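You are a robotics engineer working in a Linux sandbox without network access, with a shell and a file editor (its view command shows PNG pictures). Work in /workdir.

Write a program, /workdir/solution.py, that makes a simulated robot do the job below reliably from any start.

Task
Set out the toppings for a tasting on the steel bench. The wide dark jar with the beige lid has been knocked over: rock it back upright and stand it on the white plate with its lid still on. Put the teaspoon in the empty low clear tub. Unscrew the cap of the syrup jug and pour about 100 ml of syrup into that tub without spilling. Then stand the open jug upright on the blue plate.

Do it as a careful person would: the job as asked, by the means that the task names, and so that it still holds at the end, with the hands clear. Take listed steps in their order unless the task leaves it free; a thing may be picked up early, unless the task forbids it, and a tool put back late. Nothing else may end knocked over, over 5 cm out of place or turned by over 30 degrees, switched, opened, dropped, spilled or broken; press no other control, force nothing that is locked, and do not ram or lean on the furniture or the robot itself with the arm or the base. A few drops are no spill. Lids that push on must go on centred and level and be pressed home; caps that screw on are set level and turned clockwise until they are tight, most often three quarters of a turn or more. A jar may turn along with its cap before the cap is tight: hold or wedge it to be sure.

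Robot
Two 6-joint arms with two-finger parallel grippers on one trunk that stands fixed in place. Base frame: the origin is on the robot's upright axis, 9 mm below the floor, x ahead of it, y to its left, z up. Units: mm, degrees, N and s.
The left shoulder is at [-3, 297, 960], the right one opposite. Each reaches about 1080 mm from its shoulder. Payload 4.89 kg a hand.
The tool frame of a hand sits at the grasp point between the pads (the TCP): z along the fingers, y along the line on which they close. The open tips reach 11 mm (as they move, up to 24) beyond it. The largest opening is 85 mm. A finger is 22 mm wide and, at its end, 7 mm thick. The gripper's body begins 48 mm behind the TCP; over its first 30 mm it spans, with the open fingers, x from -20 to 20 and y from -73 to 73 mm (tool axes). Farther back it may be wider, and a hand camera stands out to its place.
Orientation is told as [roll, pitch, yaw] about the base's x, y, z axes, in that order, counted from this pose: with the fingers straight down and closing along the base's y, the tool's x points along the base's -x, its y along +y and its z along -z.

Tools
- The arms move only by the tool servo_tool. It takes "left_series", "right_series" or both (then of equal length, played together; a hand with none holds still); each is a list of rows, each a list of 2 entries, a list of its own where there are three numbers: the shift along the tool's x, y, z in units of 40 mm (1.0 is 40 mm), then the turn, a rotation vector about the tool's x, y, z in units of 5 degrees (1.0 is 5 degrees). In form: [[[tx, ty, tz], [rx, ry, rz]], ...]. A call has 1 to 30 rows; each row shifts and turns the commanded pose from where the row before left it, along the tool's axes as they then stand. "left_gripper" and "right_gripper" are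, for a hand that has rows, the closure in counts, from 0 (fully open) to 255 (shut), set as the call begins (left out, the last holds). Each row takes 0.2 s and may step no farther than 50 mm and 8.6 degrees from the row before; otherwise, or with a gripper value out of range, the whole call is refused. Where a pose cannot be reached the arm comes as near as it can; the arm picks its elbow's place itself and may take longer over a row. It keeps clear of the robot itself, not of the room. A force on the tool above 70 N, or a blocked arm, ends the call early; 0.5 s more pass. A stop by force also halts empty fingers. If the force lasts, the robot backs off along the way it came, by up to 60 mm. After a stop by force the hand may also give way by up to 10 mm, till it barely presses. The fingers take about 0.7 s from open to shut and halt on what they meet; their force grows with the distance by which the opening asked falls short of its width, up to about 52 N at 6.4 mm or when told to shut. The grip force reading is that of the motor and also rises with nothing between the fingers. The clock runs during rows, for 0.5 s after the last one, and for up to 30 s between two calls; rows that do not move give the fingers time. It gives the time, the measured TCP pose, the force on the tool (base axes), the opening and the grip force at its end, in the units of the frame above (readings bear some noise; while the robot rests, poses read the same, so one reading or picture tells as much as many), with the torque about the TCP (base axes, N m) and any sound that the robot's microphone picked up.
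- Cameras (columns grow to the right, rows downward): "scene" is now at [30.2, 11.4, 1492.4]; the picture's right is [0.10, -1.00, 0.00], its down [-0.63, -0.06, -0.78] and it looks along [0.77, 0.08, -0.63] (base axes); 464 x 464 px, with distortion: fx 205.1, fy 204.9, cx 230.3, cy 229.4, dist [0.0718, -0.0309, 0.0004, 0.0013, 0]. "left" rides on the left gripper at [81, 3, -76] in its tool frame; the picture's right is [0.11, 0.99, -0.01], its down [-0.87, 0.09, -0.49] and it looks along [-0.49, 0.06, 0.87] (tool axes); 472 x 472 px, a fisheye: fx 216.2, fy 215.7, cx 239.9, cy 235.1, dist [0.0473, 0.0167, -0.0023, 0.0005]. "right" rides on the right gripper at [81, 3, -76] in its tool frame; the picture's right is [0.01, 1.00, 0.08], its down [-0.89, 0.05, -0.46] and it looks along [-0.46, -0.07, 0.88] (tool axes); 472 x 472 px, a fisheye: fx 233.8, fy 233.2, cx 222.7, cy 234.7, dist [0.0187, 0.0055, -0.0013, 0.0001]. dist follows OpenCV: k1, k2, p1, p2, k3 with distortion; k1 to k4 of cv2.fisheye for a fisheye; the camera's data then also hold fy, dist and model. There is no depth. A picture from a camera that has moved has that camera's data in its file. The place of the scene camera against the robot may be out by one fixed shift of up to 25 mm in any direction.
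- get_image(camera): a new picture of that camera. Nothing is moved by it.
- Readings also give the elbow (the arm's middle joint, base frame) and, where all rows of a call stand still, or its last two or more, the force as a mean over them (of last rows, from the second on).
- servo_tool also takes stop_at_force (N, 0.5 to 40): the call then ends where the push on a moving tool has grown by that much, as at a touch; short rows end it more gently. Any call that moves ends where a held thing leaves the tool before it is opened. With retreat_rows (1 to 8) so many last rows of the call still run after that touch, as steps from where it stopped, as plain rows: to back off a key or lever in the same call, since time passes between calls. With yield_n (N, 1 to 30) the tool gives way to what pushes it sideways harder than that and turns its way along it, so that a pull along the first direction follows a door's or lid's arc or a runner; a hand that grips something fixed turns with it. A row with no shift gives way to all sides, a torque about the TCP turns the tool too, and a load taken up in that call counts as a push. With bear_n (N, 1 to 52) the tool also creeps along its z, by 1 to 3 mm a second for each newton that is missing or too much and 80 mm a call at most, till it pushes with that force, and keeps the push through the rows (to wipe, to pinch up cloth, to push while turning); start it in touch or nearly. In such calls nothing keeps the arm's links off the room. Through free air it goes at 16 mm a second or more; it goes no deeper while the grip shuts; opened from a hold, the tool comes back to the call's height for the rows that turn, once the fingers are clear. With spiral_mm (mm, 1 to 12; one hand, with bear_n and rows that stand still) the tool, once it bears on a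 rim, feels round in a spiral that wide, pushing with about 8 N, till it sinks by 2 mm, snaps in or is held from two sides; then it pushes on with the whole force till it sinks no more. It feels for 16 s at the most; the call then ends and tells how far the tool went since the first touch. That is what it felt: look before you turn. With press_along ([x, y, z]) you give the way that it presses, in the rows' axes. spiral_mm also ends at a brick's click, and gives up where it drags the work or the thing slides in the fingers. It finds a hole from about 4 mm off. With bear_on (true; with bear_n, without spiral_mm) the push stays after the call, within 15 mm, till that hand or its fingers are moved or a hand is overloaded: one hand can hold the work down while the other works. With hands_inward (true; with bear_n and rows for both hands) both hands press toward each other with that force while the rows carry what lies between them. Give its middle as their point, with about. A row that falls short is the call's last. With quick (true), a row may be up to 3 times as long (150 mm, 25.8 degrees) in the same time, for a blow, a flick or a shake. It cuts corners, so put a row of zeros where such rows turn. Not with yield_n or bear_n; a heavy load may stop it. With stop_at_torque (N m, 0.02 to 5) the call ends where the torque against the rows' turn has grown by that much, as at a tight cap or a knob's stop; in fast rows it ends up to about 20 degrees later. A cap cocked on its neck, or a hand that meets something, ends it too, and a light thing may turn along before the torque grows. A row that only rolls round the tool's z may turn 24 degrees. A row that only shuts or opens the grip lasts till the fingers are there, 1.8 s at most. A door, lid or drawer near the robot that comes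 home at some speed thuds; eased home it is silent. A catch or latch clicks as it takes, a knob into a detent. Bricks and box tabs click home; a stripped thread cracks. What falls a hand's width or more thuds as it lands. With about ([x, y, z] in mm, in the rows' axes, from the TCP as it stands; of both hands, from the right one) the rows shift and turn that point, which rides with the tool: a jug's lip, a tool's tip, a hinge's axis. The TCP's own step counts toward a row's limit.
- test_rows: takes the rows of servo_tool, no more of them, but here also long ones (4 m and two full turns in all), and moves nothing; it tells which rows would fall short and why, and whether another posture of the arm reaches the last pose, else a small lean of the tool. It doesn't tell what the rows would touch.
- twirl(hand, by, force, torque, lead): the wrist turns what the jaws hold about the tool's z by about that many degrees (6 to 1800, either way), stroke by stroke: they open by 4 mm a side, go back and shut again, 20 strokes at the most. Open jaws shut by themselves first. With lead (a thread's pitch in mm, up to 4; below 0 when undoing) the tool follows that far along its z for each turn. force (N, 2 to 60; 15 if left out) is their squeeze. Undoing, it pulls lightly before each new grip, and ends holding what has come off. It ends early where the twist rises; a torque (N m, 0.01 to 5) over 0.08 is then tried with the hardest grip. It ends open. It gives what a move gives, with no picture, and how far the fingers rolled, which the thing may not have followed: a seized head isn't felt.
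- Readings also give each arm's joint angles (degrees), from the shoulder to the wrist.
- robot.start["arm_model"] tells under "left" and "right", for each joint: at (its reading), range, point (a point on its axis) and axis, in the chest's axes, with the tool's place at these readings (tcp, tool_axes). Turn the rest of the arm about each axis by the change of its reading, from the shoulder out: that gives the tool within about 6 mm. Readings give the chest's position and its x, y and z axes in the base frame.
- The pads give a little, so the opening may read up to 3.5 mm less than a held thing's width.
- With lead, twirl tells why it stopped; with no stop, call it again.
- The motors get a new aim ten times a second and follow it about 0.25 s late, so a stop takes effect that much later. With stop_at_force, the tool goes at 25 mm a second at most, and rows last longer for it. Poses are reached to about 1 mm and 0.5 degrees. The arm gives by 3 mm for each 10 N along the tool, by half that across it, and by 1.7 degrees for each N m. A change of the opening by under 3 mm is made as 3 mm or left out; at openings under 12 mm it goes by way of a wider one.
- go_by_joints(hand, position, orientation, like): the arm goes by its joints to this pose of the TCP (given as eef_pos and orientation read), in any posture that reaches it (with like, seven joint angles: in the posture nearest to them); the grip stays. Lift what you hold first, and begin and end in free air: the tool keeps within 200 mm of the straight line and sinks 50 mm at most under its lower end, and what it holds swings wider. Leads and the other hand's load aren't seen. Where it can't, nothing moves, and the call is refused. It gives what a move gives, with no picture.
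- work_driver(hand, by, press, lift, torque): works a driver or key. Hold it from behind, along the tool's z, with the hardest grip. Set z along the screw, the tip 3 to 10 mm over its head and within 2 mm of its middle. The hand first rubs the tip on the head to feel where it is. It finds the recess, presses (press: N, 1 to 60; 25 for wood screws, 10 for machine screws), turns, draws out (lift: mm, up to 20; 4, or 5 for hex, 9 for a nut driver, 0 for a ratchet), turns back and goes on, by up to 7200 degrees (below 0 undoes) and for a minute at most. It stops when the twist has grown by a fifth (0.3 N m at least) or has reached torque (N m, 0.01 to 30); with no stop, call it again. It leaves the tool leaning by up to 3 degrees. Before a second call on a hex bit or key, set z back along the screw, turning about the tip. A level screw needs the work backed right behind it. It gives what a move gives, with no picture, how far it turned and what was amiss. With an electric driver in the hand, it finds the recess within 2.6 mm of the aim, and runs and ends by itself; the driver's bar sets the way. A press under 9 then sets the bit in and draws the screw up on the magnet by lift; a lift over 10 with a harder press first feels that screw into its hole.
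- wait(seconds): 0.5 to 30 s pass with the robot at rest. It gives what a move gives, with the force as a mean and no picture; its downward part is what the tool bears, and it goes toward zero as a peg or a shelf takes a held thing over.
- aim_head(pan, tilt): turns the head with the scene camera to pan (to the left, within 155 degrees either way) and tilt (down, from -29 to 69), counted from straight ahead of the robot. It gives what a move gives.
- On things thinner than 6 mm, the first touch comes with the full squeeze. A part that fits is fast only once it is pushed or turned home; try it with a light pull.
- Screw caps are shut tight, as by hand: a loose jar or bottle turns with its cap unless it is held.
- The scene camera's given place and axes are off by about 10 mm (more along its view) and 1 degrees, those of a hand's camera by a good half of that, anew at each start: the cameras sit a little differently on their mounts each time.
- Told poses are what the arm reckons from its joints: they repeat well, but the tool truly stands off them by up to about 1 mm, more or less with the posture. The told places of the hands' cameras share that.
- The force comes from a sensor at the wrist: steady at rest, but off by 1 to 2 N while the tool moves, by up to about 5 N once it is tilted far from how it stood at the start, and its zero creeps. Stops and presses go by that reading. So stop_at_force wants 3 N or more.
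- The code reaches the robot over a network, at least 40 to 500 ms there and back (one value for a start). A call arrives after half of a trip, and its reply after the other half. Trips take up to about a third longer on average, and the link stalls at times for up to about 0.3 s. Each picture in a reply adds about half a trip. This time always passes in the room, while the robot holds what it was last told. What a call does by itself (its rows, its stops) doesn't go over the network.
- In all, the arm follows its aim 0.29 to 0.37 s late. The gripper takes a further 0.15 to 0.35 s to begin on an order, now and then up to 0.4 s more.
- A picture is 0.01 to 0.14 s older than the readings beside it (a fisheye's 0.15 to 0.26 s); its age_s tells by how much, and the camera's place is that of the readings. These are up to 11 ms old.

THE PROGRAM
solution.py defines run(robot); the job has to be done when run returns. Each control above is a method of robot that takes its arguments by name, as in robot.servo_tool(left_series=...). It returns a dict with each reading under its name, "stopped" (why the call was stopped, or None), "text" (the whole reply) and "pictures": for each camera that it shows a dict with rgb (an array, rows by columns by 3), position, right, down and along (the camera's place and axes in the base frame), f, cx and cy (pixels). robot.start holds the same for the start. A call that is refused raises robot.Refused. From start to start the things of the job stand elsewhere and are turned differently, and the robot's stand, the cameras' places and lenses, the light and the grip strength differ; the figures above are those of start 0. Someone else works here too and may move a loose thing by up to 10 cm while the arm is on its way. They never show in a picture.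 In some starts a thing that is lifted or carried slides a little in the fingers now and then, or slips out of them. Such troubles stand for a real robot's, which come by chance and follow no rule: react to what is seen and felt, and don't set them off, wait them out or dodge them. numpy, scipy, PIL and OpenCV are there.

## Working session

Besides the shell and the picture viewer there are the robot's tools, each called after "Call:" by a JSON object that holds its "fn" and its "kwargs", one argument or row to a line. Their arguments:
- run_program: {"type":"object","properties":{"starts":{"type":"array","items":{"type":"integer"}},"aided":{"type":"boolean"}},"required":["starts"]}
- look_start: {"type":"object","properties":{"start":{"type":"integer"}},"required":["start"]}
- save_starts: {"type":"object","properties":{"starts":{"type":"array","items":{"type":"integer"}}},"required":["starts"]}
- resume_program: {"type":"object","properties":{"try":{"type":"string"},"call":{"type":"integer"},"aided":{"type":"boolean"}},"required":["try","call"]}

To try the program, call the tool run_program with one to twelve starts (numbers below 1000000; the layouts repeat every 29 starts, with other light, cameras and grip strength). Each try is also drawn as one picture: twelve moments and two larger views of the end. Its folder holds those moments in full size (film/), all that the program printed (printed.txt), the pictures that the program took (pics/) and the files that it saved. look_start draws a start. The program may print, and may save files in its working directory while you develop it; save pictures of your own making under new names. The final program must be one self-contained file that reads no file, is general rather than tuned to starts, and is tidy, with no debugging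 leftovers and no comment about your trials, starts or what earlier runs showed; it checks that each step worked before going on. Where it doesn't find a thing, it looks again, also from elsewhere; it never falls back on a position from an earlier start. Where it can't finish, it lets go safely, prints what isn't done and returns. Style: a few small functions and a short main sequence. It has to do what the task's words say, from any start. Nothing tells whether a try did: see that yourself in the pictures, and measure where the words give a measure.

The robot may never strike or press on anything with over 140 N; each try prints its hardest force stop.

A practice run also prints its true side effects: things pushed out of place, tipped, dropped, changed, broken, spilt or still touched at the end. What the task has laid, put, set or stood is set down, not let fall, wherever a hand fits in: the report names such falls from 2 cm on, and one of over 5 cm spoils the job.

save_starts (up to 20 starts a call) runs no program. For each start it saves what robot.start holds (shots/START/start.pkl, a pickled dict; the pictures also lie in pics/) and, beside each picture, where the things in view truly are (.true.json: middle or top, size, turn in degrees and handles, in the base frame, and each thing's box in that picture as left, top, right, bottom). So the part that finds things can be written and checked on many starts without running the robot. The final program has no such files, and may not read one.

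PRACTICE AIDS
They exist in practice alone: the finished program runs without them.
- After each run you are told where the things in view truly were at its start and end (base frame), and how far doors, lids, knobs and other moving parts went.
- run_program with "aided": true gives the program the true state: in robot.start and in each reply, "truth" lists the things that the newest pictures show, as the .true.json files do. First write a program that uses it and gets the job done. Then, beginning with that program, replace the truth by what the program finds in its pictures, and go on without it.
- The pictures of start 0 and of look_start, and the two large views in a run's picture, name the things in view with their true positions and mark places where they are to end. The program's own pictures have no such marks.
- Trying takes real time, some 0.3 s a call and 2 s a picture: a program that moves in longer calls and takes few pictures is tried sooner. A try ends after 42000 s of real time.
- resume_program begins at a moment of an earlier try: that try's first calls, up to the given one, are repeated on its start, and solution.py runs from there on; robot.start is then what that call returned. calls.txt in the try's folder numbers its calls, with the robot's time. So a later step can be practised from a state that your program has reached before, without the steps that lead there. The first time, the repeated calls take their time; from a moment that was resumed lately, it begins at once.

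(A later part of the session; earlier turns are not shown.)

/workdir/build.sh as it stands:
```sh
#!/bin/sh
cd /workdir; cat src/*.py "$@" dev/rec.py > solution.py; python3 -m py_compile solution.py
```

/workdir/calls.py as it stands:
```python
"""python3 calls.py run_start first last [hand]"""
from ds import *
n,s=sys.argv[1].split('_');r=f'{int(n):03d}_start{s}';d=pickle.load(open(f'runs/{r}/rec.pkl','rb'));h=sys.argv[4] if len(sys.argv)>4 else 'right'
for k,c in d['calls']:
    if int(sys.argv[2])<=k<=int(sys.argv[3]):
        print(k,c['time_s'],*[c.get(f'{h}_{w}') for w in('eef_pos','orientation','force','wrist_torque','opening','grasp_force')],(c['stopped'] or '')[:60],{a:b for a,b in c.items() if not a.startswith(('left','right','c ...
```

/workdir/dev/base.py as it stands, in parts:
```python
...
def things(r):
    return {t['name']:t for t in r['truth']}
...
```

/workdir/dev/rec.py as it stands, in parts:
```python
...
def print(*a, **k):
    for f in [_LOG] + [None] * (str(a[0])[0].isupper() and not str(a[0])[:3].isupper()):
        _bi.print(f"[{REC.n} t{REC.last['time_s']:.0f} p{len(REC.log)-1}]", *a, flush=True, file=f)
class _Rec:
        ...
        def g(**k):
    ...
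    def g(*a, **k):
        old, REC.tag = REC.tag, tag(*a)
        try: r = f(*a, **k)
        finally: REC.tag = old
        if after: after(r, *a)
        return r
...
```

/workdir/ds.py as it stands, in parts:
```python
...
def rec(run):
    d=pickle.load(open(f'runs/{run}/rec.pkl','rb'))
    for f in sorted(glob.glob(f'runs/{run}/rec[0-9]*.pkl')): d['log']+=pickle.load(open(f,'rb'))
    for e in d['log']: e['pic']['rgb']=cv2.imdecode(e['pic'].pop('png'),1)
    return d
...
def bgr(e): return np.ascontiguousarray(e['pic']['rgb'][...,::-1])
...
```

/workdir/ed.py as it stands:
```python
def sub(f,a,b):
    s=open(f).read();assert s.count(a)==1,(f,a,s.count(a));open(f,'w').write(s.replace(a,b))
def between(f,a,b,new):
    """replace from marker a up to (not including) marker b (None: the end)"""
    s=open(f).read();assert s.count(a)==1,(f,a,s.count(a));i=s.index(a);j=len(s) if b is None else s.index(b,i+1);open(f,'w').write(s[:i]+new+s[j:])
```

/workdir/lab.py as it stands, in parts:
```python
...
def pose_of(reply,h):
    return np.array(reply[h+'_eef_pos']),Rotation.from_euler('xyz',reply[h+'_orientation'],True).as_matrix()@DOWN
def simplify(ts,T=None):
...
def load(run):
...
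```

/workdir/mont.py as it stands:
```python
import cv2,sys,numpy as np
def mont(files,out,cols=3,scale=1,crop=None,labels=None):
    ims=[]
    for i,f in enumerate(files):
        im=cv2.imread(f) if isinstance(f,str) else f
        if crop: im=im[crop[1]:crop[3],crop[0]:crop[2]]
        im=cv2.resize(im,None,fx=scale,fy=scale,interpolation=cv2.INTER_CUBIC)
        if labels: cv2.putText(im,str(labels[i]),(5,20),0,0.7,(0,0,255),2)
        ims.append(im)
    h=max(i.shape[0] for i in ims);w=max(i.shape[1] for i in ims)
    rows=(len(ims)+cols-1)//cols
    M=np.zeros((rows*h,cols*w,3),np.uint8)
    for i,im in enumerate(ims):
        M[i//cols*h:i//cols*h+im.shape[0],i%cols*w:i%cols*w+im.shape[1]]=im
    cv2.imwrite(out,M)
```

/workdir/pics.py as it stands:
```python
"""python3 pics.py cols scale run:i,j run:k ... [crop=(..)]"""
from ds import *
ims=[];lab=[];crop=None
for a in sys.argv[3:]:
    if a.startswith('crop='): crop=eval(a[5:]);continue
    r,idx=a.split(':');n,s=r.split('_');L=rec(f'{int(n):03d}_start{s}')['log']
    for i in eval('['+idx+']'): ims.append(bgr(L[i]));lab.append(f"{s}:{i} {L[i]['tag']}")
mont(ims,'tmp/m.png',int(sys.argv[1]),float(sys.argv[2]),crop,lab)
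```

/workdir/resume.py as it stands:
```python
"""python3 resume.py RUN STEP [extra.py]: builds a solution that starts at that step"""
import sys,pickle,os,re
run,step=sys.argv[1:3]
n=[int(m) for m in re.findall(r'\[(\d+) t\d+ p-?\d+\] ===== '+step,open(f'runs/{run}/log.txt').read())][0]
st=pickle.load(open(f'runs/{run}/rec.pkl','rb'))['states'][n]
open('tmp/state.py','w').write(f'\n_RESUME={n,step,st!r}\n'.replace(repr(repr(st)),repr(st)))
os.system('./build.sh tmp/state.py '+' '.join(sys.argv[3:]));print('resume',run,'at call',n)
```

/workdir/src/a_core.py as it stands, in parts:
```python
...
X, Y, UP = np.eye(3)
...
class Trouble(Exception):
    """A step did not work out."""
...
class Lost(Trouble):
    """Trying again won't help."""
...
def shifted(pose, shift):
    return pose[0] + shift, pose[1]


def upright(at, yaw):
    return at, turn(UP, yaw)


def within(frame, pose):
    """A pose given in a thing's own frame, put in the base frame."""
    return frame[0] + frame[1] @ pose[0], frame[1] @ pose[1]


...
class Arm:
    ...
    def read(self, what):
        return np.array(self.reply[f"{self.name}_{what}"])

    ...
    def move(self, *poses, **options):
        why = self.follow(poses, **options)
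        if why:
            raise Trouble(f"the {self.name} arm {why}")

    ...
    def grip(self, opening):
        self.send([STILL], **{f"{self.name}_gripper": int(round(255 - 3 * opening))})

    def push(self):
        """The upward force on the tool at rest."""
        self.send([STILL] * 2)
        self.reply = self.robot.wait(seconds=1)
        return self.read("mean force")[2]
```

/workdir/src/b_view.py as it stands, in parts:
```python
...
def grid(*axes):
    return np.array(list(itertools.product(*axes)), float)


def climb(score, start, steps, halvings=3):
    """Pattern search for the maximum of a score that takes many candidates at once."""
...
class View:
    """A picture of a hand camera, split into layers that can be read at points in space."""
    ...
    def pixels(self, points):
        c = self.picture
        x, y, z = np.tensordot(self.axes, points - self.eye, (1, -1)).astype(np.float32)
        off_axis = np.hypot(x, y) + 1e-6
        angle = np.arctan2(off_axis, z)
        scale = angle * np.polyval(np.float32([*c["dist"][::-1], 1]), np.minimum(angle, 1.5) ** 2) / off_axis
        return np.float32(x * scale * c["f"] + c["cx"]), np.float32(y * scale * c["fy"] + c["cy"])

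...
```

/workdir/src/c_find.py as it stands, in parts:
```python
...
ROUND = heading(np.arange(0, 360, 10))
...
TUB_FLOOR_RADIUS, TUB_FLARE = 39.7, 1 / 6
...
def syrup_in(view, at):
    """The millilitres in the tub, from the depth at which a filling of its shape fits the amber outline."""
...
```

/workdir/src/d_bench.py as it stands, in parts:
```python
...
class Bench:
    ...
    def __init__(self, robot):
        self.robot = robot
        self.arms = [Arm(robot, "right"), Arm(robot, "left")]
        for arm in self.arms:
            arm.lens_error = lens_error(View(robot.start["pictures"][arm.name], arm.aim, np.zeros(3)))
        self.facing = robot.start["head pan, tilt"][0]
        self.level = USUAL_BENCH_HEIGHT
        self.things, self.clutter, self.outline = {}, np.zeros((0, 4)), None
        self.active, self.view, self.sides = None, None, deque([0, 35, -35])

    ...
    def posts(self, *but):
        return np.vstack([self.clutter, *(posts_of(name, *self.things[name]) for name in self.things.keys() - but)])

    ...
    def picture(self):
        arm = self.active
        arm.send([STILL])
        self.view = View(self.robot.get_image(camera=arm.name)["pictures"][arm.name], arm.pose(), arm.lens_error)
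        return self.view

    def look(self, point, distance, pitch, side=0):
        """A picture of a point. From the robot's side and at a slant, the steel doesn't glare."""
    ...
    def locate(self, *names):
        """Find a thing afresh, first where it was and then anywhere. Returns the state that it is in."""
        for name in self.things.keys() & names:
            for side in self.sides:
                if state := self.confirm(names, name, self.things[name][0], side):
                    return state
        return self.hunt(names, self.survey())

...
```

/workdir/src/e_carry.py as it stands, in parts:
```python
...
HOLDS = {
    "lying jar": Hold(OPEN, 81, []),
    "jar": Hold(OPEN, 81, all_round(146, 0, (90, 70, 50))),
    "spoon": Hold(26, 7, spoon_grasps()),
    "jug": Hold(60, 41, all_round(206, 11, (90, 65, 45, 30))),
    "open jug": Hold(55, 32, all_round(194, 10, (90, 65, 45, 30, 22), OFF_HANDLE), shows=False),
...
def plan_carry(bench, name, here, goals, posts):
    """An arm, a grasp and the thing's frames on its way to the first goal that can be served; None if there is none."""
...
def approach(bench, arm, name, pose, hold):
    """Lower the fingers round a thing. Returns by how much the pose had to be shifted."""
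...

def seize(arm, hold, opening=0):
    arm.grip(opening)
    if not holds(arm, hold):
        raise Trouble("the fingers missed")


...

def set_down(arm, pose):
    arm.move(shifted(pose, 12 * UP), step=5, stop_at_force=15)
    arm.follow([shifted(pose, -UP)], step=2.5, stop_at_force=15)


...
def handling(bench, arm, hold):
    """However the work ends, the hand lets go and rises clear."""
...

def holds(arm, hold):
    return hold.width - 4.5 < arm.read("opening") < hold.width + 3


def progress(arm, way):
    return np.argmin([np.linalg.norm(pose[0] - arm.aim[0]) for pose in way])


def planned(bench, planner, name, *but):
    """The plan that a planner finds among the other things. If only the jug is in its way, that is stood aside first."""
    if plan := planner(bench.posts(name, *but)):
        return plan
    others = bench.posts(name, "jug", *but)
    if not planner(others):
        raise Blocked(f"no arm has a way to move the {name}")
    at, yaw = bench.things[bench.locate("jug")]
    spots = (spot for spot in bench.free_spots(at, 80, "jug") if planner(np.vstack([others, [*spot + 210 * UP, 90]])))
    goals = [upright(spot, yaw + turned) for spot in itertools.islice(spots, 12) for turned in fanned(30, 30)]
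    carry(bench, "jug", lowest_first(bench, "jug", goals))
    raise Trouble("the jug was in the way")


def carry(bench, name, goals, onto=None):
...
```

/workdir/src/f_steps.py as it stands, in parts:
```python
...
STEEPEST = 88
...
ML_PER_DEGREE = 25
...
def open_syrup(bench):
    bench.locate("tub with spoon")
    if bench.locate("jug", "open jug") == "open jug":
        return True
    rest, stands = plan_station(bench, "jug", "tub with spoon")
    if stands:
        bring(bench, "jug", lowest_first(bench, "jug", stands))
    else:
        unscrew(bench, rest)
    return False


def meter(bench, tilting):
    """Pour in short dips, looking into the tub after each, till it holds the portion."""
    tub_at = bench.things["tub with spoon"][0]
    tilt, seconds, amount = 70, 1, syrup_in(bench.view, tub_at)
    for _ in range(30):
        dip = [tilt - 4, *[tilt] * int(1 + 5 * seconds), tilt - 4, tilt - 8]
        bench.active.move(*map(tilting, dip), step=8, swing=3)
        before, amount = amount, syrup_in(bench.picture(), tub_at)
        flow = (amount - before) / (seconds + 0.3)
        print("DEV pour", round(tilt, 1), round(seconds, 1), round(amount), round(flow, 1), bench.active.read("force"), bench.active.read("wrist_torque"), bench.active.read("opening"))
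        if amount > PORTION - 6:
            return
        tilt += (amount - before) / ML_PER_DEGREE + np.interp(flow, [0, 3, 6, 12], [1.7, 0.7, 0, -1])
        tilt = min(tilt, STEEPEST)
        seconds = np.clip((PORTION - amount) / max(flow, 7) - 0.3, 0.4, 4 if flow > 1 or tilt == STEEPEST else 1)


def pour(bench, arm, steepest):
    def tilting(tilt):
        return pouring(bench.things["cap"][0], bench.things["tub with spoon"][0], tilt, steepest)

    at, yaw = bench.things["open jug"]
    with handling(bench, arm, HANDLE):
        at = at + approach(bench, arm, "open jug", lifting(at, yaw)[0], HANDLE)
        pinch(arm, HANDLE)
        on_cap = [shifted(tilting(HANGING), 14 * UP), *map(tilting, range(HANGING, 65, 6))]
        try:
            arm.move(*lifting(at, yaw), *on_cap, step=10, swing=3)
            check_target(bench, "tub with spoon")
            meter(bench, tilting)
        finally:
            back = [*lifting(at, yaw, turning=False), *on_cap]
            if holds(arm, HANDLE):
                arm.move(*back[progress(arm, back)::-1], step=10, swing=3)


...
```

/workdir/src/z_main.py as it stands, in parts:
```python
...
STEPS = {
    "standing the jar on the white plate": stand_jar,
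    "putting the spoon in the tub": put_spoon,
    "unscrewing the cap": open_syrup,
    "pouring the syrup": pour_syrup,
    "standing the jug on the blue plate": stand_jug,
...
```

View /workdir/tmp/m.png

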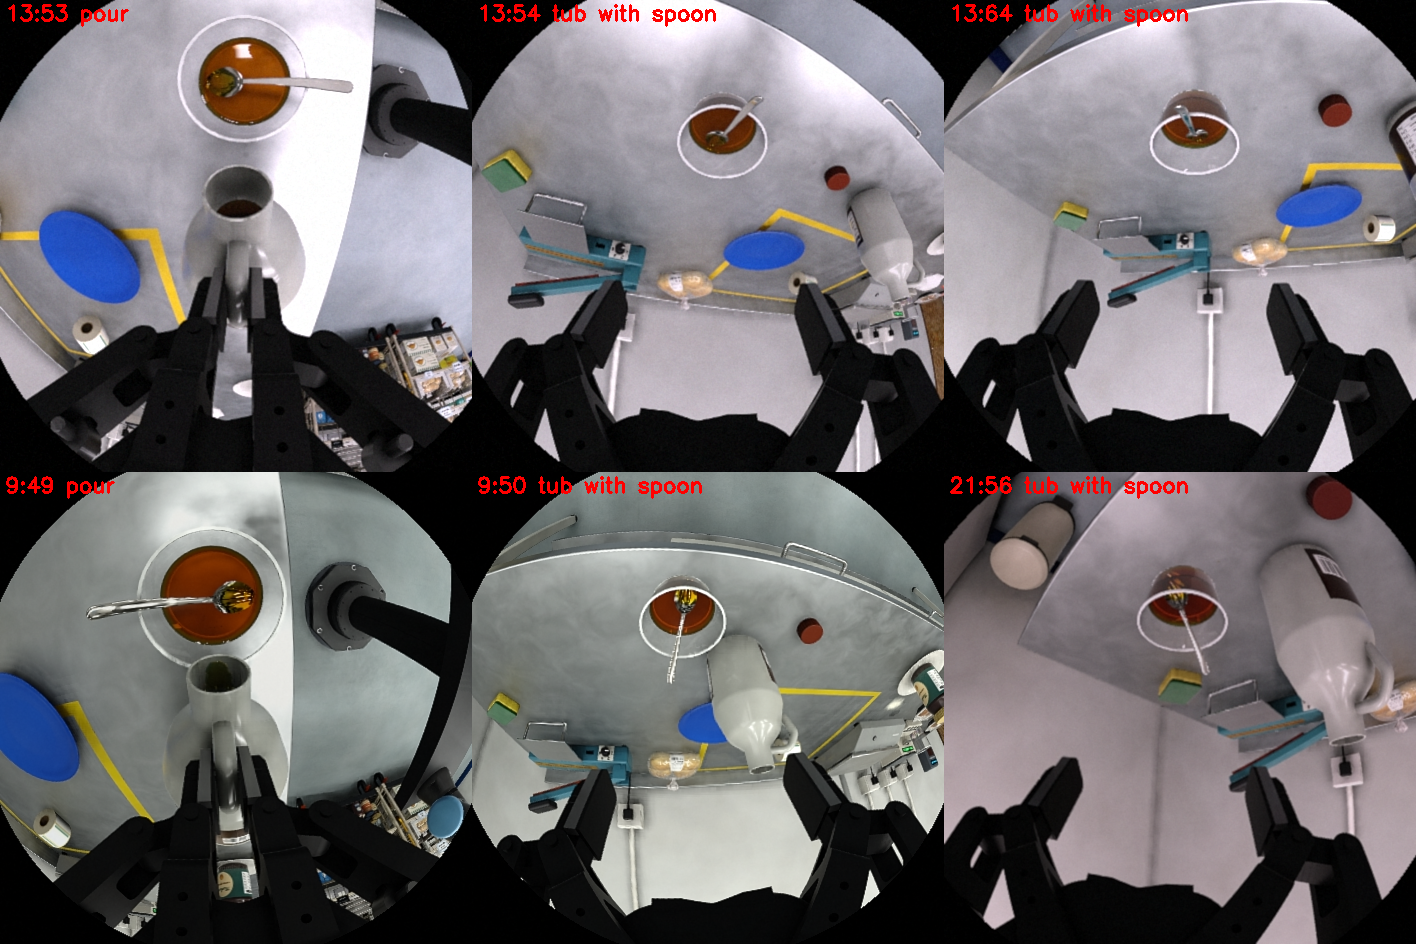

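```bash
cd /workdir && python3 - <<'E'
import pickle
d=pickle.load(open('runs/035_start9/rec.pkl','rb'))
for k,c in d['calls']:
    if 'right_mean force' in c or 'left_mean force' in c: 
        if 150<k<180: print(k,c['time_s'],c.get('right_mean force'),c.get('left_mean force'))
for t in d['log'][49]['truth']: print(t)
E
cat ds.py lab.py | head -80; sed -n 50,60p runs/035_start13/log.txt | cut -c1-150; python3 calls.py 35_13 303 311 | cut -c1-220;  python3 calls.py 35_13 275 281 | cut -c1-220
```

```text
151 265.0 [0.28, -0.53, 1.73] [0.28, -0.05, -0.18]
153 269.4 [0.35, -0.69, 0.33] [0.22, -0.14, -0.16]
154 271.0 [0.32, -0.69, 0.33] [0.28, -0.16, -0.17]
155 273.1 [0.67, -0.69, 0.47] [0.26, -0.14, -0.12]
157 280.5 [0.07, -0.42, 0.42] [0.22, -0.12, 0.02]
159 288.0 [0.59, -0.76, 0.39] [0.15, -0.19, 0.08]
160 289.6 [0.6, -0.79, 0.37] [0.17, -0.2, 0.1]
161 291.9 [0.62, -0.79, 0.43] [0.16, -0.17, 0.1]
164 300.4 [0.48, -0.75, -0.56] [0.18, -0.17, 0.15]
165 302.0 [0.46, -0.74, -0.56] [0.18, -0.2, 0.16]
170 314.5 [0.66, -0.88, 0.35] [0.03, 0.06, 0.19]
172 317.7 [0.65, -0.41, -0.22] [0.04, 0.07, 0.17]
174 322.9 [-0.28, 0.81, 1.91] [0.05, -0.05, 0.56]
177 328.2 [0.15, -0.98, 0.4] [0.13, -0.34, 0.18]
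{'name': 'hazelnut spread jar', 'centre': [797.0, 406.0, 925.0], 'size': [92.0, 92.0, 155.0], 'yaw': 32.0, 'tilt': 0, 'foot_top_z': [847.0, 1002.0]}
{'name': 'side plate', 'centre': [795.0, 406.0, 851.0], 'size': [200.0, 197.0, 20.0], 'yaw': -158.0, 'tilt': 0, 'foot_top_z': [841.0, 861.0]}
{'name': 'maple syrup jug', 'centre': [680.0, -131.0, 935.0], 'size': [108.0, 98.0, 205.0], 'yaw': 78.0, 'tilt': 76, 'foot_top_z': [859.0, 1012.0]}
{'name': 'portion tub', 'centre': [655.0, -257.0, 871.0], 'size': [100.0, 98.0, 60.0], 'yaw': 39.0, 'tilt': 0, 'foot_top_z': [841.0, 902.0]}
{'name': 'side plate', 'centre': [965.0, -184.0, 851.0], 'size': [200.0, 197.0, 20.0], 'yaw': -120.0, 'tilt': 0, 'foot_top_z': [841.0, 861.0]}
{'name': 'teaspoon', 'centre': [674.0, -263.0, 887.0], 'size': [140.0, 29.0, 14.0], 'yaw': 164.0, 'tilt': 38, 'foot_top_z': [838.0, 936.0], 'handles': [[689.0, -267.0, 898.0]]}
{'name': 'jug cap', 'centre': [698.0, -51.0, 851.0], 'size': [41.0, 41.0, 20.0], 'yaw': -147.0, 'tilt': 0, 'foot_top_z': [841.0, 861.0]}
{'name': 'sample drawer', 'centre': [782.0, -23.0, 717.0], 'handles': [[592.0, -2.0, 731.0]], 'moves': 'slides', 'axis': [-0.99, 0.11, 0.0], 'now': 0.0, 'shut_open': [0.0, 360.0]}
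import pickle,glob,cv2,numpy as np,sys,time
from mont import mont
np.set_printoptions(precision=2,suppress=True,linewidth=170)
def rec(run):
    d=pickle.load(open(f'runs/{run}/rec.pkl','rb'))
    for f in sorted(glob.glob(f'runs/{run}/rec[0-9]*.pkl')): d['log']+=pickle.load(open(f,'rb'))
    for e in d['log']: e['pic']['rgb']=cv2.imdecode(e['pic'].pop('png'),1)
    return d
def runs(*pats): return [p.split('/')[1] for pat in pats for p in sorted(glob.glob(f'runs/{pat}/rec.pkl'))]
def bgr(e): return np.ascontiguousarray(e['pic']['rgb'][...,::-1])
if __name__=='__main__':
    ims=[];lab=[]
    for r in runs(sys.argv[1]):
        L=rec(r)['log']
        sel=sys.argv[2]
        idx=[i for i,e in enumerate(L) if e['tag']==sel] if sel.replace(' ','').replace('_','').isalpha() else eval(sel)
        for i in idx: ims.append(bgr(L[i]));lab.append(f"{r[9:]}:{i} {L[i]['tag']}")
    mont(ims,'tmp/m.png',int(sys.argv[3]),float(sys.argv[4]),eval(sys.argv[5]) if len(sys.argv)>5 else None,lab)
"""offline bench: loads src parts, gives views with truth"""
import glob,os,pickle,time,sys
from ds import *
for f in sorted(glob.glob('/workdir/src/[a-z]_*.py')): exec(compile(open(f).read(),f,'exec'))
if os.path.exists('tmp/m.png'): os.remove('tmp/m.png')
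def pose_of(reply,h):
    return np.array(reply[h+'_eef_pos']),Rotation.from_euler('xyz',reply[h+'_orientation'],True).as_matrix()@DOWN
def simplify(ts,T=None):
    T={} if T is None else T
    for t in ts or []:
        if 'foot_top_z' not in t: continue
        c=np.array(t['centre'],float);n=t['name'];z=t['foot_top_z'][0];p=np.r_[c[:2],z]
        if 'plate' in n: T.setdefault('plates',{})[round(c[1]/20)]=p
        elif 'spread jar' in n:
            az=t['yaw']%180-90
            T['jar']=(p-70*heading(az)*(t['tilt']>45),az,t['tilt'])
        elif 'syrup jug' in n: T['jug']=(p-4*heading(t['yaw']),t['yaw'],t['tilt'])
        elif 'portion tub' in n: T['tub']=(p,0);T['z0']=z
        elif 'teaspoon' in n: T['spoon']=(p,t['yaw'],t['tilt'])
        elif 'jug cap' in n: T['cap']=(p,0)
    if 'plates' in T:
        P=sorted(T['plates'].values(),key=lambda p:p[1]);T['blue']=(P[0],0);T['white']=(P[-1],0)
    return T
def load(run):
    d=rec(run);f=f'tmp/lens_{run}.pkl'
    if not os.path.exists(f):
        pickle.dump({h:lens_error(View(d['start']['pictures'][h],pose_of(d['start'],h),np.zeros(3))) for h in('left','right')},open(f,'wb'))
    le=pickle.load(open(f,'rb'));T={};V=[]
    for e in d['log']:
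        v=View(e['pic'],pose_of(e['reply'],e['cam']),le[e['cam']]);v.tag=e['tag'];v.cam=e['cam'];v.T=simplify(e['truth']);v.e=e;V.append(v);simplify(e['truth'],T)
    T['pan']=d['start']['head pan, tilt'][0]
    return V,T
def rect(v,c,yaw,hx,hy,res=1,layer=None):
    x,y=np.meshgrid(np.arange(-hx,hx+.01,res),np.arange(hy,-hy-.01,-res))
    P=c+x[...,None]*heading(yaw)+y[...,None]*heading(yaw+90)
    if layer is not None: return v.read(layer,P)
    return np.nan_to_num(np.stack([v.read(v.picture['rgb'][...,k].astype(np.float32),P) for k in(2,1,0)],-1)).astype(np.uint8)
class FakeRobot:
    def __init__(s,start): s.start=start
def fake_bench(start,z0=850):
    b=Bench.__new__(Bench);r=FakeRobot(start);b.robot=r;b.arms=[Arm(r,'right'),Arm(r,'left')];b.facing=start['head pan, tilt'][0];b.level=z0
    b.active,b.things,b.clutter,b.poured=None,{},np.zeros((0,4)),0
    return b
def state(run,step):
    import re
    d=pickle.load(open(f'runs/{run}/rec.pkl','rb'))
    n=int(re.findall(r'\[(\d+) t\d+ p-?\d+\] ===== '+step,open(f'runs/{run}/log.txt').read())[0])
    b=fake_bench(d['start']);b.__dict__.update(pickle.loads(d['states'][n])[0]);return b
[181 t358 p33] see tub with spoon [ 491.7 -483.6  854.5] 312 err [-1.3 -1.6 -0.5]  tilt 0
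[181 t358 p33] DEV amount 0.0
[184 t362 p34] see cap [ 632.6 -325.3  854.5] 0 err [-1.4 -0.3 -0.5]  tilt 0
[187 t366 p35] see open jug [ 722.7 -248.8  854.5] 99 err [-1.7 -0.8 -0.5] 3 tilt 0
[187 t366 p35] approach open jug right pitch 45
[190 t371 p36] DEV hover open jug 0.98 [2. 0. 0.]
[194 t378 p36] grip 10.5 26.5
[198 t391 p37] DEV target tub with spoon 0.74 [0.8 0.8 0. ]
[201 t395 p38]    true [('rup jug', 60, [588.0, -374.0, 968.0]), ('jug cap', 0, [634.0, -325.0, 865.0])]
[201 t395 p38] DEV pour 70 1 0 0.0 [-1.4  0.3 -8. ] [-0.3  0.1  0. ] 10.0
[204 t400 p39]    true [('rup jug', 62, [586.0, -377.0, 966.0]), ('jug cap', 0, [634.0, -325.0, 865.0])]
303 610.7 [718.7, -195.2, 1075.9] [-0.2, 44.9, 99.6] [0.7, 1.1, -0.5] [-0.18, 0.03, -0.1] 35.1 0.0  
304 613.1 [718.7, -194.7, 1039.5] [-0.2, 44.8, 99.6] [-0.2, 0.6, 0.7] [-0.01, -0.05, 0.0] 35.1 0.0  
305 614.6 [718.4, -194.7, 1039.5] [-0.3, 44.8, 99.4] [-0.9, 0.8, -0.1] [-0.18, -0.06, -0.13] 10.0 16.4  
306 621.2 [651.4, -308.2, 1093.2] [-0.4, 22.8, 50.8] [-0.2, 0.1, -0.2] [-0.02, -0.05, 0.01] 5.7 0.1 stopped in row 30 (right hand): the held thing left the tool 
307 628.0 [721.1, -211.0, 1074.2] [-0.7, 44.8, 99.7] [-0.3, -2.8, 56.4] [0.31, 0.53, -0.1] 7.6 0.0  
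308 629.3 [718.1, -192.8, 1071.5] [-0.5, 44.3, 99.8] [-1.1, -0.3, 1.9] [0.0, -0.12, 0.05] 8.1 0.1 stopped in row 2 (right hand): the force on the tool passed  {'stops so far': '1, the hardest at 73 N'}
309 630.6 [718.4, -193.1, 1071.9] [-0.6, 44.4, 99.8] [0.3, -0.6, 1.6] [0.01, -0.02, 0.01] 34.8 0.1  {'stops so far': '1, the hardest at 73 N'}
310 632.6 [718.6, -192.5, 1141.2] [-0.7, 44.4, 99.7] [0.1, 0.5, -0.1] [-0.07, -0.02, -0.05] 35.1 0.1  {'stops so far': '1, the hardest at 73 N'}
311 634.4 [718.6, -192.5, 1141.2] [-0.7, 44.4, 99.7] [-0.1, 0.8, 0.0] [-0.1, -0.04, -0.04] 85.3 0.1  {'stops so far': '1, the hardest at 73 N'}
275 548.0 [718.7, -198.1, 1075.8] [0.1, 45.0, 99.4] [-0.4, 0.5, -0.1] [-0.09, -0.09, 0.03] 35.1 0.1  
276 550.4 [718.4, -198.1, 1040.7] [0.1, 45.0, 99.4] [-0.3, -0.5, 0.9] [0.13, -0.05, 0.04] 34.8 0.0  
277 551.9 [718.3, -198.1, 1040.8] [0.0, 45.0, 99.3] [-0.4, -0.5, 1.2] [0.13, 0.0, 0.0] 10.0 17.3  
278 558.7 [650.5, -309.0, 1092.7] [-0.1, 22.7, 50.5] [0.0, 0.8, -11.6] [-0.12, -0.02, 0.0] 10.0 17.1  
279 564.2 [551.6, -415.0, 1046.4] [0.1, -11.0, 47.7] [1.3, 2.3, -3.5] [0.31, -0.37, 0.0] 10.0 17.5  
280 565.2 [551.6, -415.1, 1046.6] [0.1, -10.9, 47.7] [0.8, 1.7, -2.8] [0.27, -0.34, -0.01] 10.0 17.1  
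```

```bash
cd /workdir && ls runs/035_start13 && cat > tmp/g3.py <<'E'
from lab import *
for r in ['035_start0','035_start9','035_start13','035_start21']:
    V,T=load(r)
    for i,v in enumerate(V):
        if v.tag=='pour' and 'tub' in v.T:
            at=v.T['tub'][0].copy()
            a=syrup_in(v,at)
            if a<15: continue
            def rim(g):
                p=at+g[:,None]+59*UP+50.25*ROUND
                return np.nan_to_num(v.read(v.lines,p)).clip(0,.3).mean(-1)
            G=grid(range(-6,7),range(-6,7),range(-10,11,2));b=climb(rim,G[rim(G).argmax()],[.5,.5,1])[0]
            print(r,i,round(a,1),v.eye-at,b,round(syrup_in(v,at+b),1))
    del V
E
python3 tmp/g3.py 2>&1 || PYTHONPATH=. python3 tmp/g3.py
```

```text
calls.txt
film
film.png
log.txt
pics
printed.txt
rec.pkl
rec060.pkl
solution.py
035_start0 47 24.2 [ -1.26 -21.78 215.31] [-0.56  2.19 -2.12] 29.4
035_start0 48 32.0 [ -0.86 -22.88 212.21] [-0.38  2.5  -0.75] 34.7
035_start0 49 71.3 [ -0.56 -24.38 208.81] [-0.31  2.44 -1.  ] 75.5
035_start0 50 93.9 [ -0.76 -25.19 207.  ] [-0.62  2.   -1.5 ] 98.2
035_start9 46 24.2 [ -3.37 -13.32 223.73] [-0.06  0.5   1.5 ] 20.3
035_start9 47 69.9 [ -4.05 -14.39 220.35] [-0.69 -0.44  0.  ] 69.9
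035_start9 48 82.5 [ -4.07 -15.49 217.76] [-0.31 -1.12 -1.12] 86.7
035_start9 49 106.9 [ -4.17 -16.09 214.76] [-0.62  0.38  1.12] 102.6
035_start13 44 33.3 [-12.21  -3.47 233.1 ] [ 2.06 -1.62 -5.38] 48.0
035_start13 45 61.6 [-14.31  -5.55 230.43] [ 1.38 -1.81 -6.  ] 79.7
035_start13 46 91.0 [-15.02  -7.56 228.02] [ 2.06 -1.56 -5.25] 108.4
035_start13 47 96.8 [-15.91  -8.15 224.93] [ 1.94 -1.5  -5.38] 114.3
035_start13 53 96.8 [  3.88  14.41 253.48] [-0.38 -0.06  1.12] 93.9
035_start13 59 99.7 [  3.38  13.81 254.48] [-0.12  0.06  1.12] 95.3
035_start13 77 98.2 [  5.2   14.51 253.36] [-0.19 -0.25  0.75] 95.3
035_start13 83 98.2 [  4.63  13.43 252.48] [-0.31  0.12  1.5 ] 93.9
035_start13 89 98.2 [  4.55  13.62 252.68] [-0.31 -0.06  1.  ] 95.3
035_start13 95 101.1 [  4.83  13.71 251.36] [-0.38 -0.25  1.38] 96.8
035_start13 101 98.2 [  4.43  13.02 252.97] [-0.25  0.19  1.75] 92.5
035_start21 52 32.0 [ -9.35 -22.89 234.06] [-0.5   1.   -1.12] 36.0
035_start21 53 52.0 [ -9.15 -23.4  231.46] [-0.75  1.31 -1.12] 54.8
035_start21 54 74.1 [ -8.76 -24.88 228.14] [-0.69  1.38 -0.75] 76.9
035_start21 55 111.3 [ -8.65 -25.6  225.66] [-0.75  1.19 -0.88] 114.3
```

```bash
cd /workdir && python3 pics.py 3 2.4 35_13:44,47,53 35_9:49 35_0:50 35_21:55 "crop=(130,0,330,200)"; cat mont.py
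```

```text
import cv2,sys,numpy as np
def mont(files,out,cols=3,scale=1,crop=None,labels=None):
    ims=[]
    for i,f in enumerate(files):
        im=cv2.imread(f) if isinstance(f,str) else f
        if crop: im=im[crop[1]:crop[3],crop[0]:crop[2]]
        im=cv2.resize(im,None,fx=scale,fy=scale,interpolation=cv2.INTER_CUBIC)
        if labels: cv2.putText(im,str(labels[i]),(5,20),0,0.7,(0,0,255),2)
        ims.append(im)
    h=max(i.shape[0] for i in ims);w=max(i.shape[1] for i in ims)
    rows=(len(ims)+cols-1)//cols
    M=np.zeros((rows*h,cols*w,3),np.uint8)
    for i,im in enumerate(ims):
        M[i//cols*h:i//cols*h+im.shape[0],i%cols*w:i%cols*w+im.shape[1]]=im
    cv2.imwrite(out,M)
```

View /workdir/tmp/m.png

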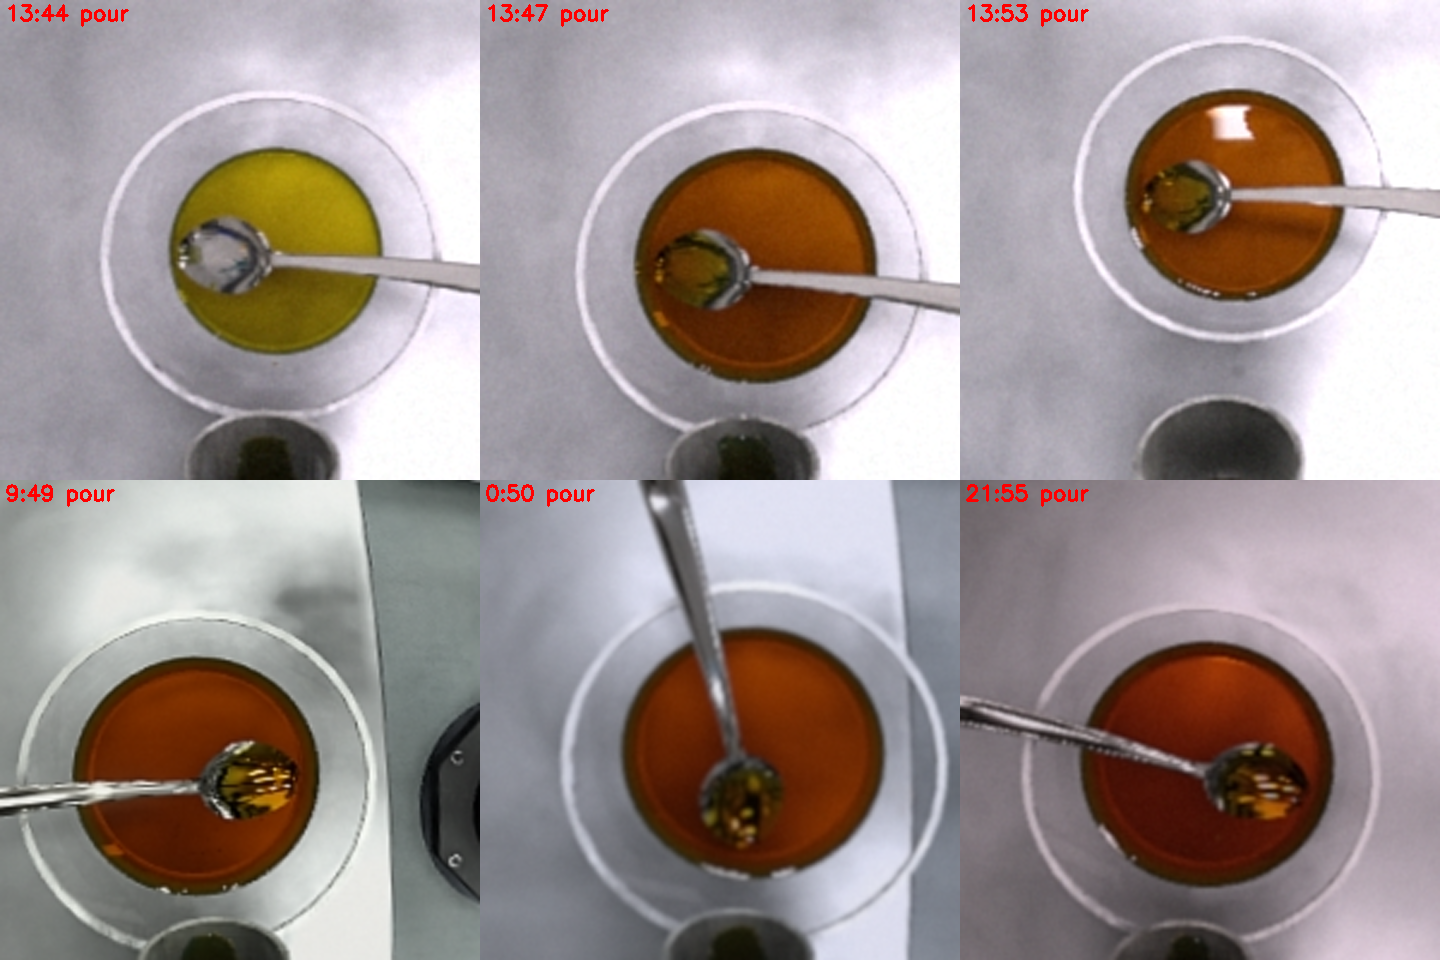

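```bash
cd /workdir && cat ed.py && python3 - <<'E'
from ed import *
f='src/e_carry.py'
between(f,'def seize(arm','def set_down','''def holds(arm, hold):
    return hold.width - 4.5 < arm.read("opening") < hold.width + 3 and arm.read("grasp_force") > 5


def seize(arm, hold):
    arm.grip(0)
    if not holds(arm, hold):
        raise Trouble("the fingers missed")


def pinch(arm, hold):
    """Grip no harder than need be, so that the thing can swivel between the pads."""
    for short in np.arange(2, 9, 2 / 3):
        arm.grip(hold.width - short)
        if arm.read("grasp_force") > 15:
            break
        arm.grip(hold.opening)
    if not holds(arm, hold):
        raise Trouble("the fingers missed")


''')
sub(f,'''def holds(arm, hold):
    return hold.width - 4.5 < arm.read("opening") < hold.width + 3


''','')
f='src/f_steps.py'
between(f,'def meter(','def pour(bench','''def meter(bench, tilting):
    """Pour in short dips, looking into the tub after each, till it holds the portion."""
    tub_at, tilt, flow = bench.things["tub with spoon"][0], 70, 0
    bench.syrup = syrup_in(bench.view, tub_at)
    for _ in range(30):
        if bench.syrup > 0.95 * PORTION:
            return
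        seconds = np.clip((PORTION - bench.syrup) / max(flow, 10), 0.6, 4 if flow > 1 or tilt == STEEPEST else 1)
        dip = [tilt - 4, *[tilt] * int(1 + 5 * seconds), tilt - 4, tilt - 8]
        bench.active.move(*map(tilting, dip), step=8, swing=3)
        before, bench.syrup = bench.syrup, syrup_in(bench.picture(), tub_at)
        flow = (bench.syrup - before) / (seconds + 0.3)
        print("DEV pour", round(tilt, 1), round(seconds, 1), round(bench.syrup), round(flow, 1), bench.active.read("force"), bench.active.read("wrist_torque"), bench.active.read("opening"))
        tilt += (bench.syrup - before) / ML_PER_DEGREE + np.interp(flow, [0, 3, 6, 12], [1.7, 0.7, 0, -1])
        tilt = min(tilt, STEEPEST)


''')
sub(f,'''    bench.locate("tub with spoon")
    amount = syrup_in(bench.view, bench.things["tub with spoon"][0])
    print("DEV amount", amount)
    if amount > 0.85 * PORTION:
        return True
''','''    if bench.syrup > 0.85 * PORTION:
        return True
    bench.locate("tub with spoon")
''')
sub('src/d_bench.py','''        self.things, self.clutter, self.outline = {}, np.zeros((0, 4)), None
''','''        self.things, self.clutter, self.outline, self.syrup = {}, np.zeros((0, 4)), None, 0
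''')
E
grep -n "def meter" -A22 src/f_steps.py | tail -8
cat > tmp/weigh.py <<'E'

def weigh(bench):
    bench.locate("open jug")
    here = upright(*bench.things["open jug"]); hold = HOLDS["open jug"]
    arm, grasp, frames = plan_carry(bench, "open jug", here, [here], bench.posts("open jug"))
    first = within(here, grasp); r = []
    with handling(bench, arm, hold):
        approach(bench, arm, "open jug", first, hold)
        r.append(arm.push())
        for k in range(3):
            seize(arm, hold)
            arm.move(shifted(first, 12 * UP), step=5)
            r.append(arm.push())
            arm.move(first, step=3)
            arm.grip(hold.opening)
            r.append(arm.push())
    r = np.array(r)
    print("Weigh", round(bench.syrup, 1), [round(float(x), 2) for x in (r[:-2:2] + r[2::2]) / 2 - r[1::2]])

def pour_syrup(bench, _old=pour_syrup):
    global PORTION
    bench.syrup = 0
    REC.n -= 200
    weigh(bench)
    for PORTION in (48, 100, 175):
        for _ in range(4):
            if _old(bench): break
        weigh(bench)
        bench.look(bench.things["tub with spoon"][0] + 15 * UP, 230, 30, -20)
    raise Lost("done")
STEPS["pouring the syrup"] = pour_syrup
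E
python3 resume.py 035_start9 pour_syrup tmp/weigh.py; tail -3 runs/035_start9/calls.txt; sed -n 176,182p runs/035_start9/calls.txt | cut -c1-150
```

```text
def sub(f,a,b):
    s=open(f).read();assert s.count(a)==1,(f,a,s.count(a));open(f,'w').write(s.replace(a,b))
def between(f,a,b,new):
    """replace from marker a up to (not including) marker b (None: the end)"""
    s=open(f).read();assert s.count(a)==1,(f,a,s.count(a));i=s.index(a);j=len(s) if b is None else s.index(b,i+1);open(f,'w').write(s[:i]+new+s[j:])
239-
240-
241-def pour(bench, arm, steepest):
242-    def tilting(tilt):
243-        return pouring(bench.things["cap"][0], bench.things["tub with spoon"][0], tilt, steepest)
244-
245-    at, yaw = bench.things["open jug"]
246-    with handling(bench, arm, HANDLE):
resume 035_start9 at call 178
269 501.2 s servo_tool
270 501.3 s get_image
271 507.9 s servo_tool
176 327.4 s servo_tool
177 328.2 s servo_tool
178 328.3 s get_image
179 332.9 s servo_tool
180 333.8 s servo_tool
181 333.8 s get_image
182 336.8 s servo_tool
```

Call:
{"fn": "resume_program", "kwargs": {
  "try": "035_start9",
  "call": 178,
  "aided": true
}}

```text
start 9: the program ran to its end; ended at 961 s after 342 calls; force stops 0; side effects: none; picture: runs/036_start9/film.png
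truly, at the start (base frame, mm): hazelnut spread jar middle [796.0, 101.0, 887.0], turned 82.0 degrees; side plate middle [796.0, 406.0, 851.0], turned -158.0 degrees; maple syrup jug middle [663.0, -80.0, 944.0], turned -59.0 degrees; portion tub middle [655.0, -258.0, 871.0], turned 39.0 degrees; side plate middle [965.0, -184.0, 851.0], turned -120.0 degrees; teaspoon middle [752.0, -466.0, 848.0], turned 164.0 degrees; jug cap middle [661.0, -77.0, 1040.0], turned 26.0 degrees
truly, at the end (base frame, mm): hazelnut spread jar middle [797.0, 406.0, 925.0], turned 32.0 degrees; side plate middle [795.0, 406.0, 851.0], turned -158.0 degrees; maple syrup jug middle [745.0, -168.0, 944.0], turned 114.0 degrees; portion tub middle [655.0, -257.0, 871.0], turned 39.0 degrees; side plate middle [965.0, -184.0, 851.0], turned -120.0 degrees; teaspoon middle [674.0, -263.0, 887.0], turned 165.0 degrees
truly, parts that move: sample drawer slides from 0 (shut) to 360 (open) mm: 0 at the start, 0 to 0 on the way, 0 at the end; ticket drawer slides from 0 (shut) to 360 (open) mm: 0 at the start, 0 to 0 on the way, 0 at the end; sealer time dial turns from 0 (shut) to 180 (open) degrees: 0 at the start, 0 to 0 on the way, 0 at the end; sealer arm turns from 0 (shut) to 20 (open) degrees: -0 at the start, -0 to -0 on the way, -0 at the end
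[14 t383 p0] Weigh 0 [11.67, 11.26, 11.8]
[105 t550 p16] Weigh 49.3 [11.22, 10.94, 10.55]
[202 t733 p34] Weigh 98.2 [10.61, 10.61, 10.56]
[316 t949 p56] Weigh 172.3 [9.5, 9.07, 9.84]
[319 t956 p57] Stopping, as done. Not done: pouring the syrup; standing the jug on the blue plate.
```

```bash
cd /workdir; grep -h "DEV pour\|Weigh\|Look" runs/036_start9/log.txt | cut -c1-50 | awk '$7!=0 || $4=="Weigh"' | paste - - ; python3 pics.py 3 1.0 36_9:17,35,57; tail -2 runs/036_start9/calls.txt; head -2 runs/036_start9/calls.txt
```

```text
[14 t383 p0] Weigh 0 [11.67, 11.26, 11.8]	[37 t428 p6] DEV pour 70 1.0 0 -0.1 [-0.1 -1.9 -3.
[40 t433 p7] DEV pour 71.7 1.0 0 0.0 [ 0.1 -1.4 -4	[43 t437 p8] DEV pour 73.4 1.0 0 0.0 [ 0.  -1.5 -4
[46 t442 p9] DEV pour 75.1 1.0 0 0.1 [ 0.  -1.9 -4	[49 t446 p10] DEV pour 76.8 1.0 0 -0.1 [ 0.6  0.6 
[52 t451 p11] DEV pour 78.5 1.0 0 0.0 [ 0.6  0.6 -	[55 t455 p12] DEV pour 80.2 1.0 0 0.3 [ 0.4  0.9 -
[58 t459 p13] DEV pour 81.8 1.0 5 3.7 [ 0.4  0.4 -	[61 t467 p14] DEV pour 82.5 4.0 41 8.4 [ 0.2 -0.1 
[64 t471 p15] DEV pour 83.6 0.7 49 8.3 [ 0.4  0.2 	[105 t550 p16] Weigh 49.3 [11.22, 10.94, 10.55]
[131 t601 p23] DEV pour 70 1.0 52 0.0 [ 0.2 -2.7 -	[134 t606 p24] DEV pour 71.7 1.0 51 -1.0 [-0.1 -2.
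[137 t610 p25] DEV pour 73.3 1.0 52 1.0 [ 0.4 -0.8	[140 t618 p26] DEV pour 74.8 4.0 49 -0.6 [ 0.5  0.
[143 t622 p27] DEV pour 76.3 1.0 49 0.0 [ 0.8 -0.2	[146 t627 p28] DEV pour 78.0 1.0 49 0.0 [ 0.2  0.5
[149 t631 p29] DEV pour 79.7 1.0 49 0.0 [ 0.4  0.6	[152 t636 p30] DEV pour 81.4 1.0 49 0.0 [ 0.8  0.5
[155 t640 p31] DEV pour 83.1 1.0 56 5.2 [ 1.1  0.8	[158 t647 p32] DEV pour 83.6 4.0 66 2.2 [ 1.1  0.7
[161 t654 p33] DEV pour 84.9 3.4 98 8.7 [ 0.8  0.1	[202 t733 p34] Weigh 98.2 [10.61, 10.61, 10.56]
[232 t790 p41] DEV pour 70 1.0 100 -1.1 [-0.1 -3.9	[235 t794 p42] DEV pour 71.6 1.0 101 1.1 [ 0.1 -2.
[238 t802 p43] DEV pour 73.0 4.0 101 0.0 [ 0.3 -1.	[241 t806 p44] DEV pour 74.7 1.0 100 -1.1 [ 0.7 -0
[244 t811 p45] DEV pour 76.4 1.0 101 1.1 [ 0.8 -0.	[247 t818 p46] DEV pour 77.8 4.0 100 -0.3 [ 1.1 -0
[250 t823 p47] DEV pour 79.4 1.0 101 1.1 [ 0.8  0.	[253 t830 p48] DEV pour 80.8 4.0 100 -0.3 [ 1.   0
[256 t834 p49] DEV pour 82.4 1.0 101 1.1 [ 0.5 -0.	[259 t842 p50] DEV pour 83.8 4.0 101 0.0 [ 0.6 -0.
[262 t846 p51] DEV pour 85.5 1.0 101 0.0 [ 0.9  0.	[265 t851 p52] DEV pour 87.2 1.0 110 6.7 [ 0.9  0.
[268 t858 p53] DEV pour 87.4 4.0 147 8.7 [ 1.  -0.	[271 t864 p54] DEV pour 88 2.8 164 5.6 [ 0.3 -0.8 
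[274 t868 p55] DEV pour 88 1.1 172 5.8 [ 0.4  0.  	[316 t949 p56] Weigh 172.3 [9.5, 9.07, 9.84]
519 956.3 s get_image
520 961.3 s servo_tool
1 3.1 s servo_tool
2 6.4 s servo_tool
```

View /workdir/tmp/m.png

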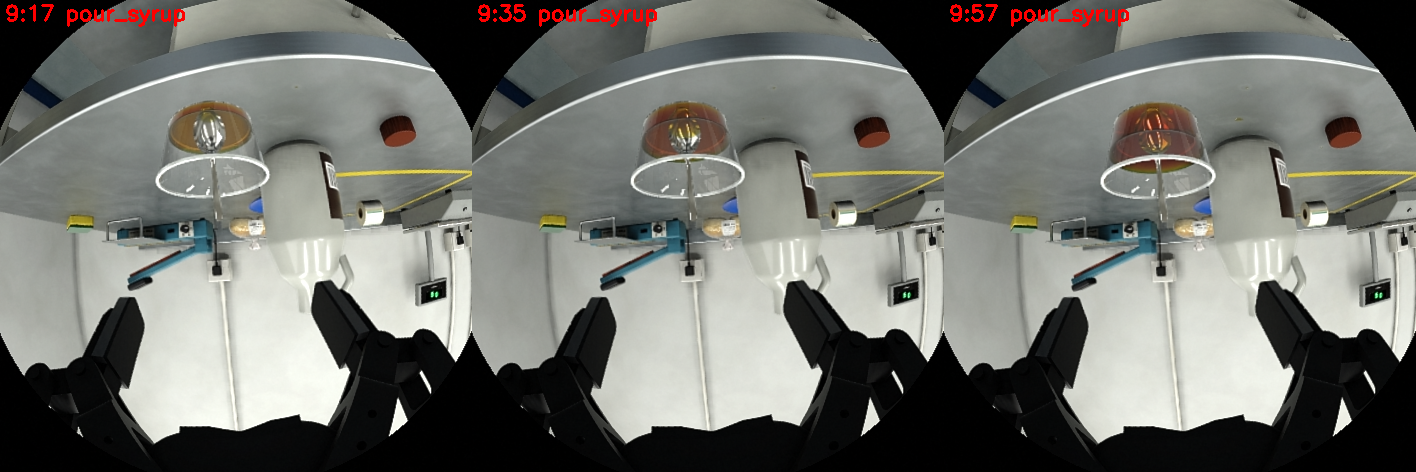

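```bash
cd /workdir; ls -l --time-style=full-iso runs/036_start9/pics/*.png | awk '{print substr($7,1,8), $9}' | sed 's#runs/036_start9/pics/##' | awk 'NR%3==1' | paste - - - -; cat > tmp/g4.py <<'E'
from lab import *
import shutil
shutil.copy('tmp/lens_035_start9.pkl','tmp/lens_036_start9.pkl')
d=rec('036_start9');le=pickle.load(open('tmp/lens_035_start9.pkl','rb'));ims=[]
for i,ml in ((17,49.3),(35,98.2),(57,172.3)):
    e=d['log'][i];v=View(e['pic'],pose_of(e['reply'],e['cam']),le[e['cam']]);at=simplify(e['truth'])['tub'][0]
    dep=np.linspace(0,50,500);h=np.interp(ml,np.pi*dep*(TUB_FLOOR_RADIUS+TUB_FLARE*(1+dep/2))**2/1000,dep)+1
    im=cv2.resize(bgr(e),None,fx=4,fy=4,interpolation=cv2.INTER_CUBIC)
    for z,r,c in((0,39.7,(0,255,0)),(h,39.7+h/6,(255,255,0)),(59,50.25,(0,0,255))):
        x,y=v.pixels(at+z*UP+r*ROUND)
        for a,b in zip(x,y): cv2.circle(im,(int(a*4+2),int(b*4+2)),1,c,-1)
    ims.append(im[340:840,600:1100]);print(h)
mont(ims,'tmp/m.png',3,1)
E
PYTHONPATH=. python3 tmp/g4.py
```

```text
00:00:00 212_right.png	00:00:00 257_right.png	00:00:00 273_right.png	00:00:00 282_right.png
00:00:00 292_right.png	00:00:00 302_right.png	00:00:00 352_right.png	00:00:00 361_right.png
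00:00:00 376_right.png	00:00:00 385_right.png	00:00:00 395_right.png	00:00:00 404_right.png
00:00:00 454_right.png	00:00:00 463_right.png	00:00:00 482_right.png	00:00:00 491_right.png
00:00:00 501_right.png	00:00:00 510_right.png	00:00:00 519_right.png	00:00:00 534_right.pngTraceback (most recent call last):
  File "/workdir/tmp/g4.py", line 1, in <module>
    from lab import *
  File "/workdir/lab.py", line 3, in <module>
    from ds import *
  File "/workdir/ds.py", line 1, in <module>
    import pickle,glob,cv2,numpy as np,sys,time
ModuleNotFoundError: No module named 'cv2'
```

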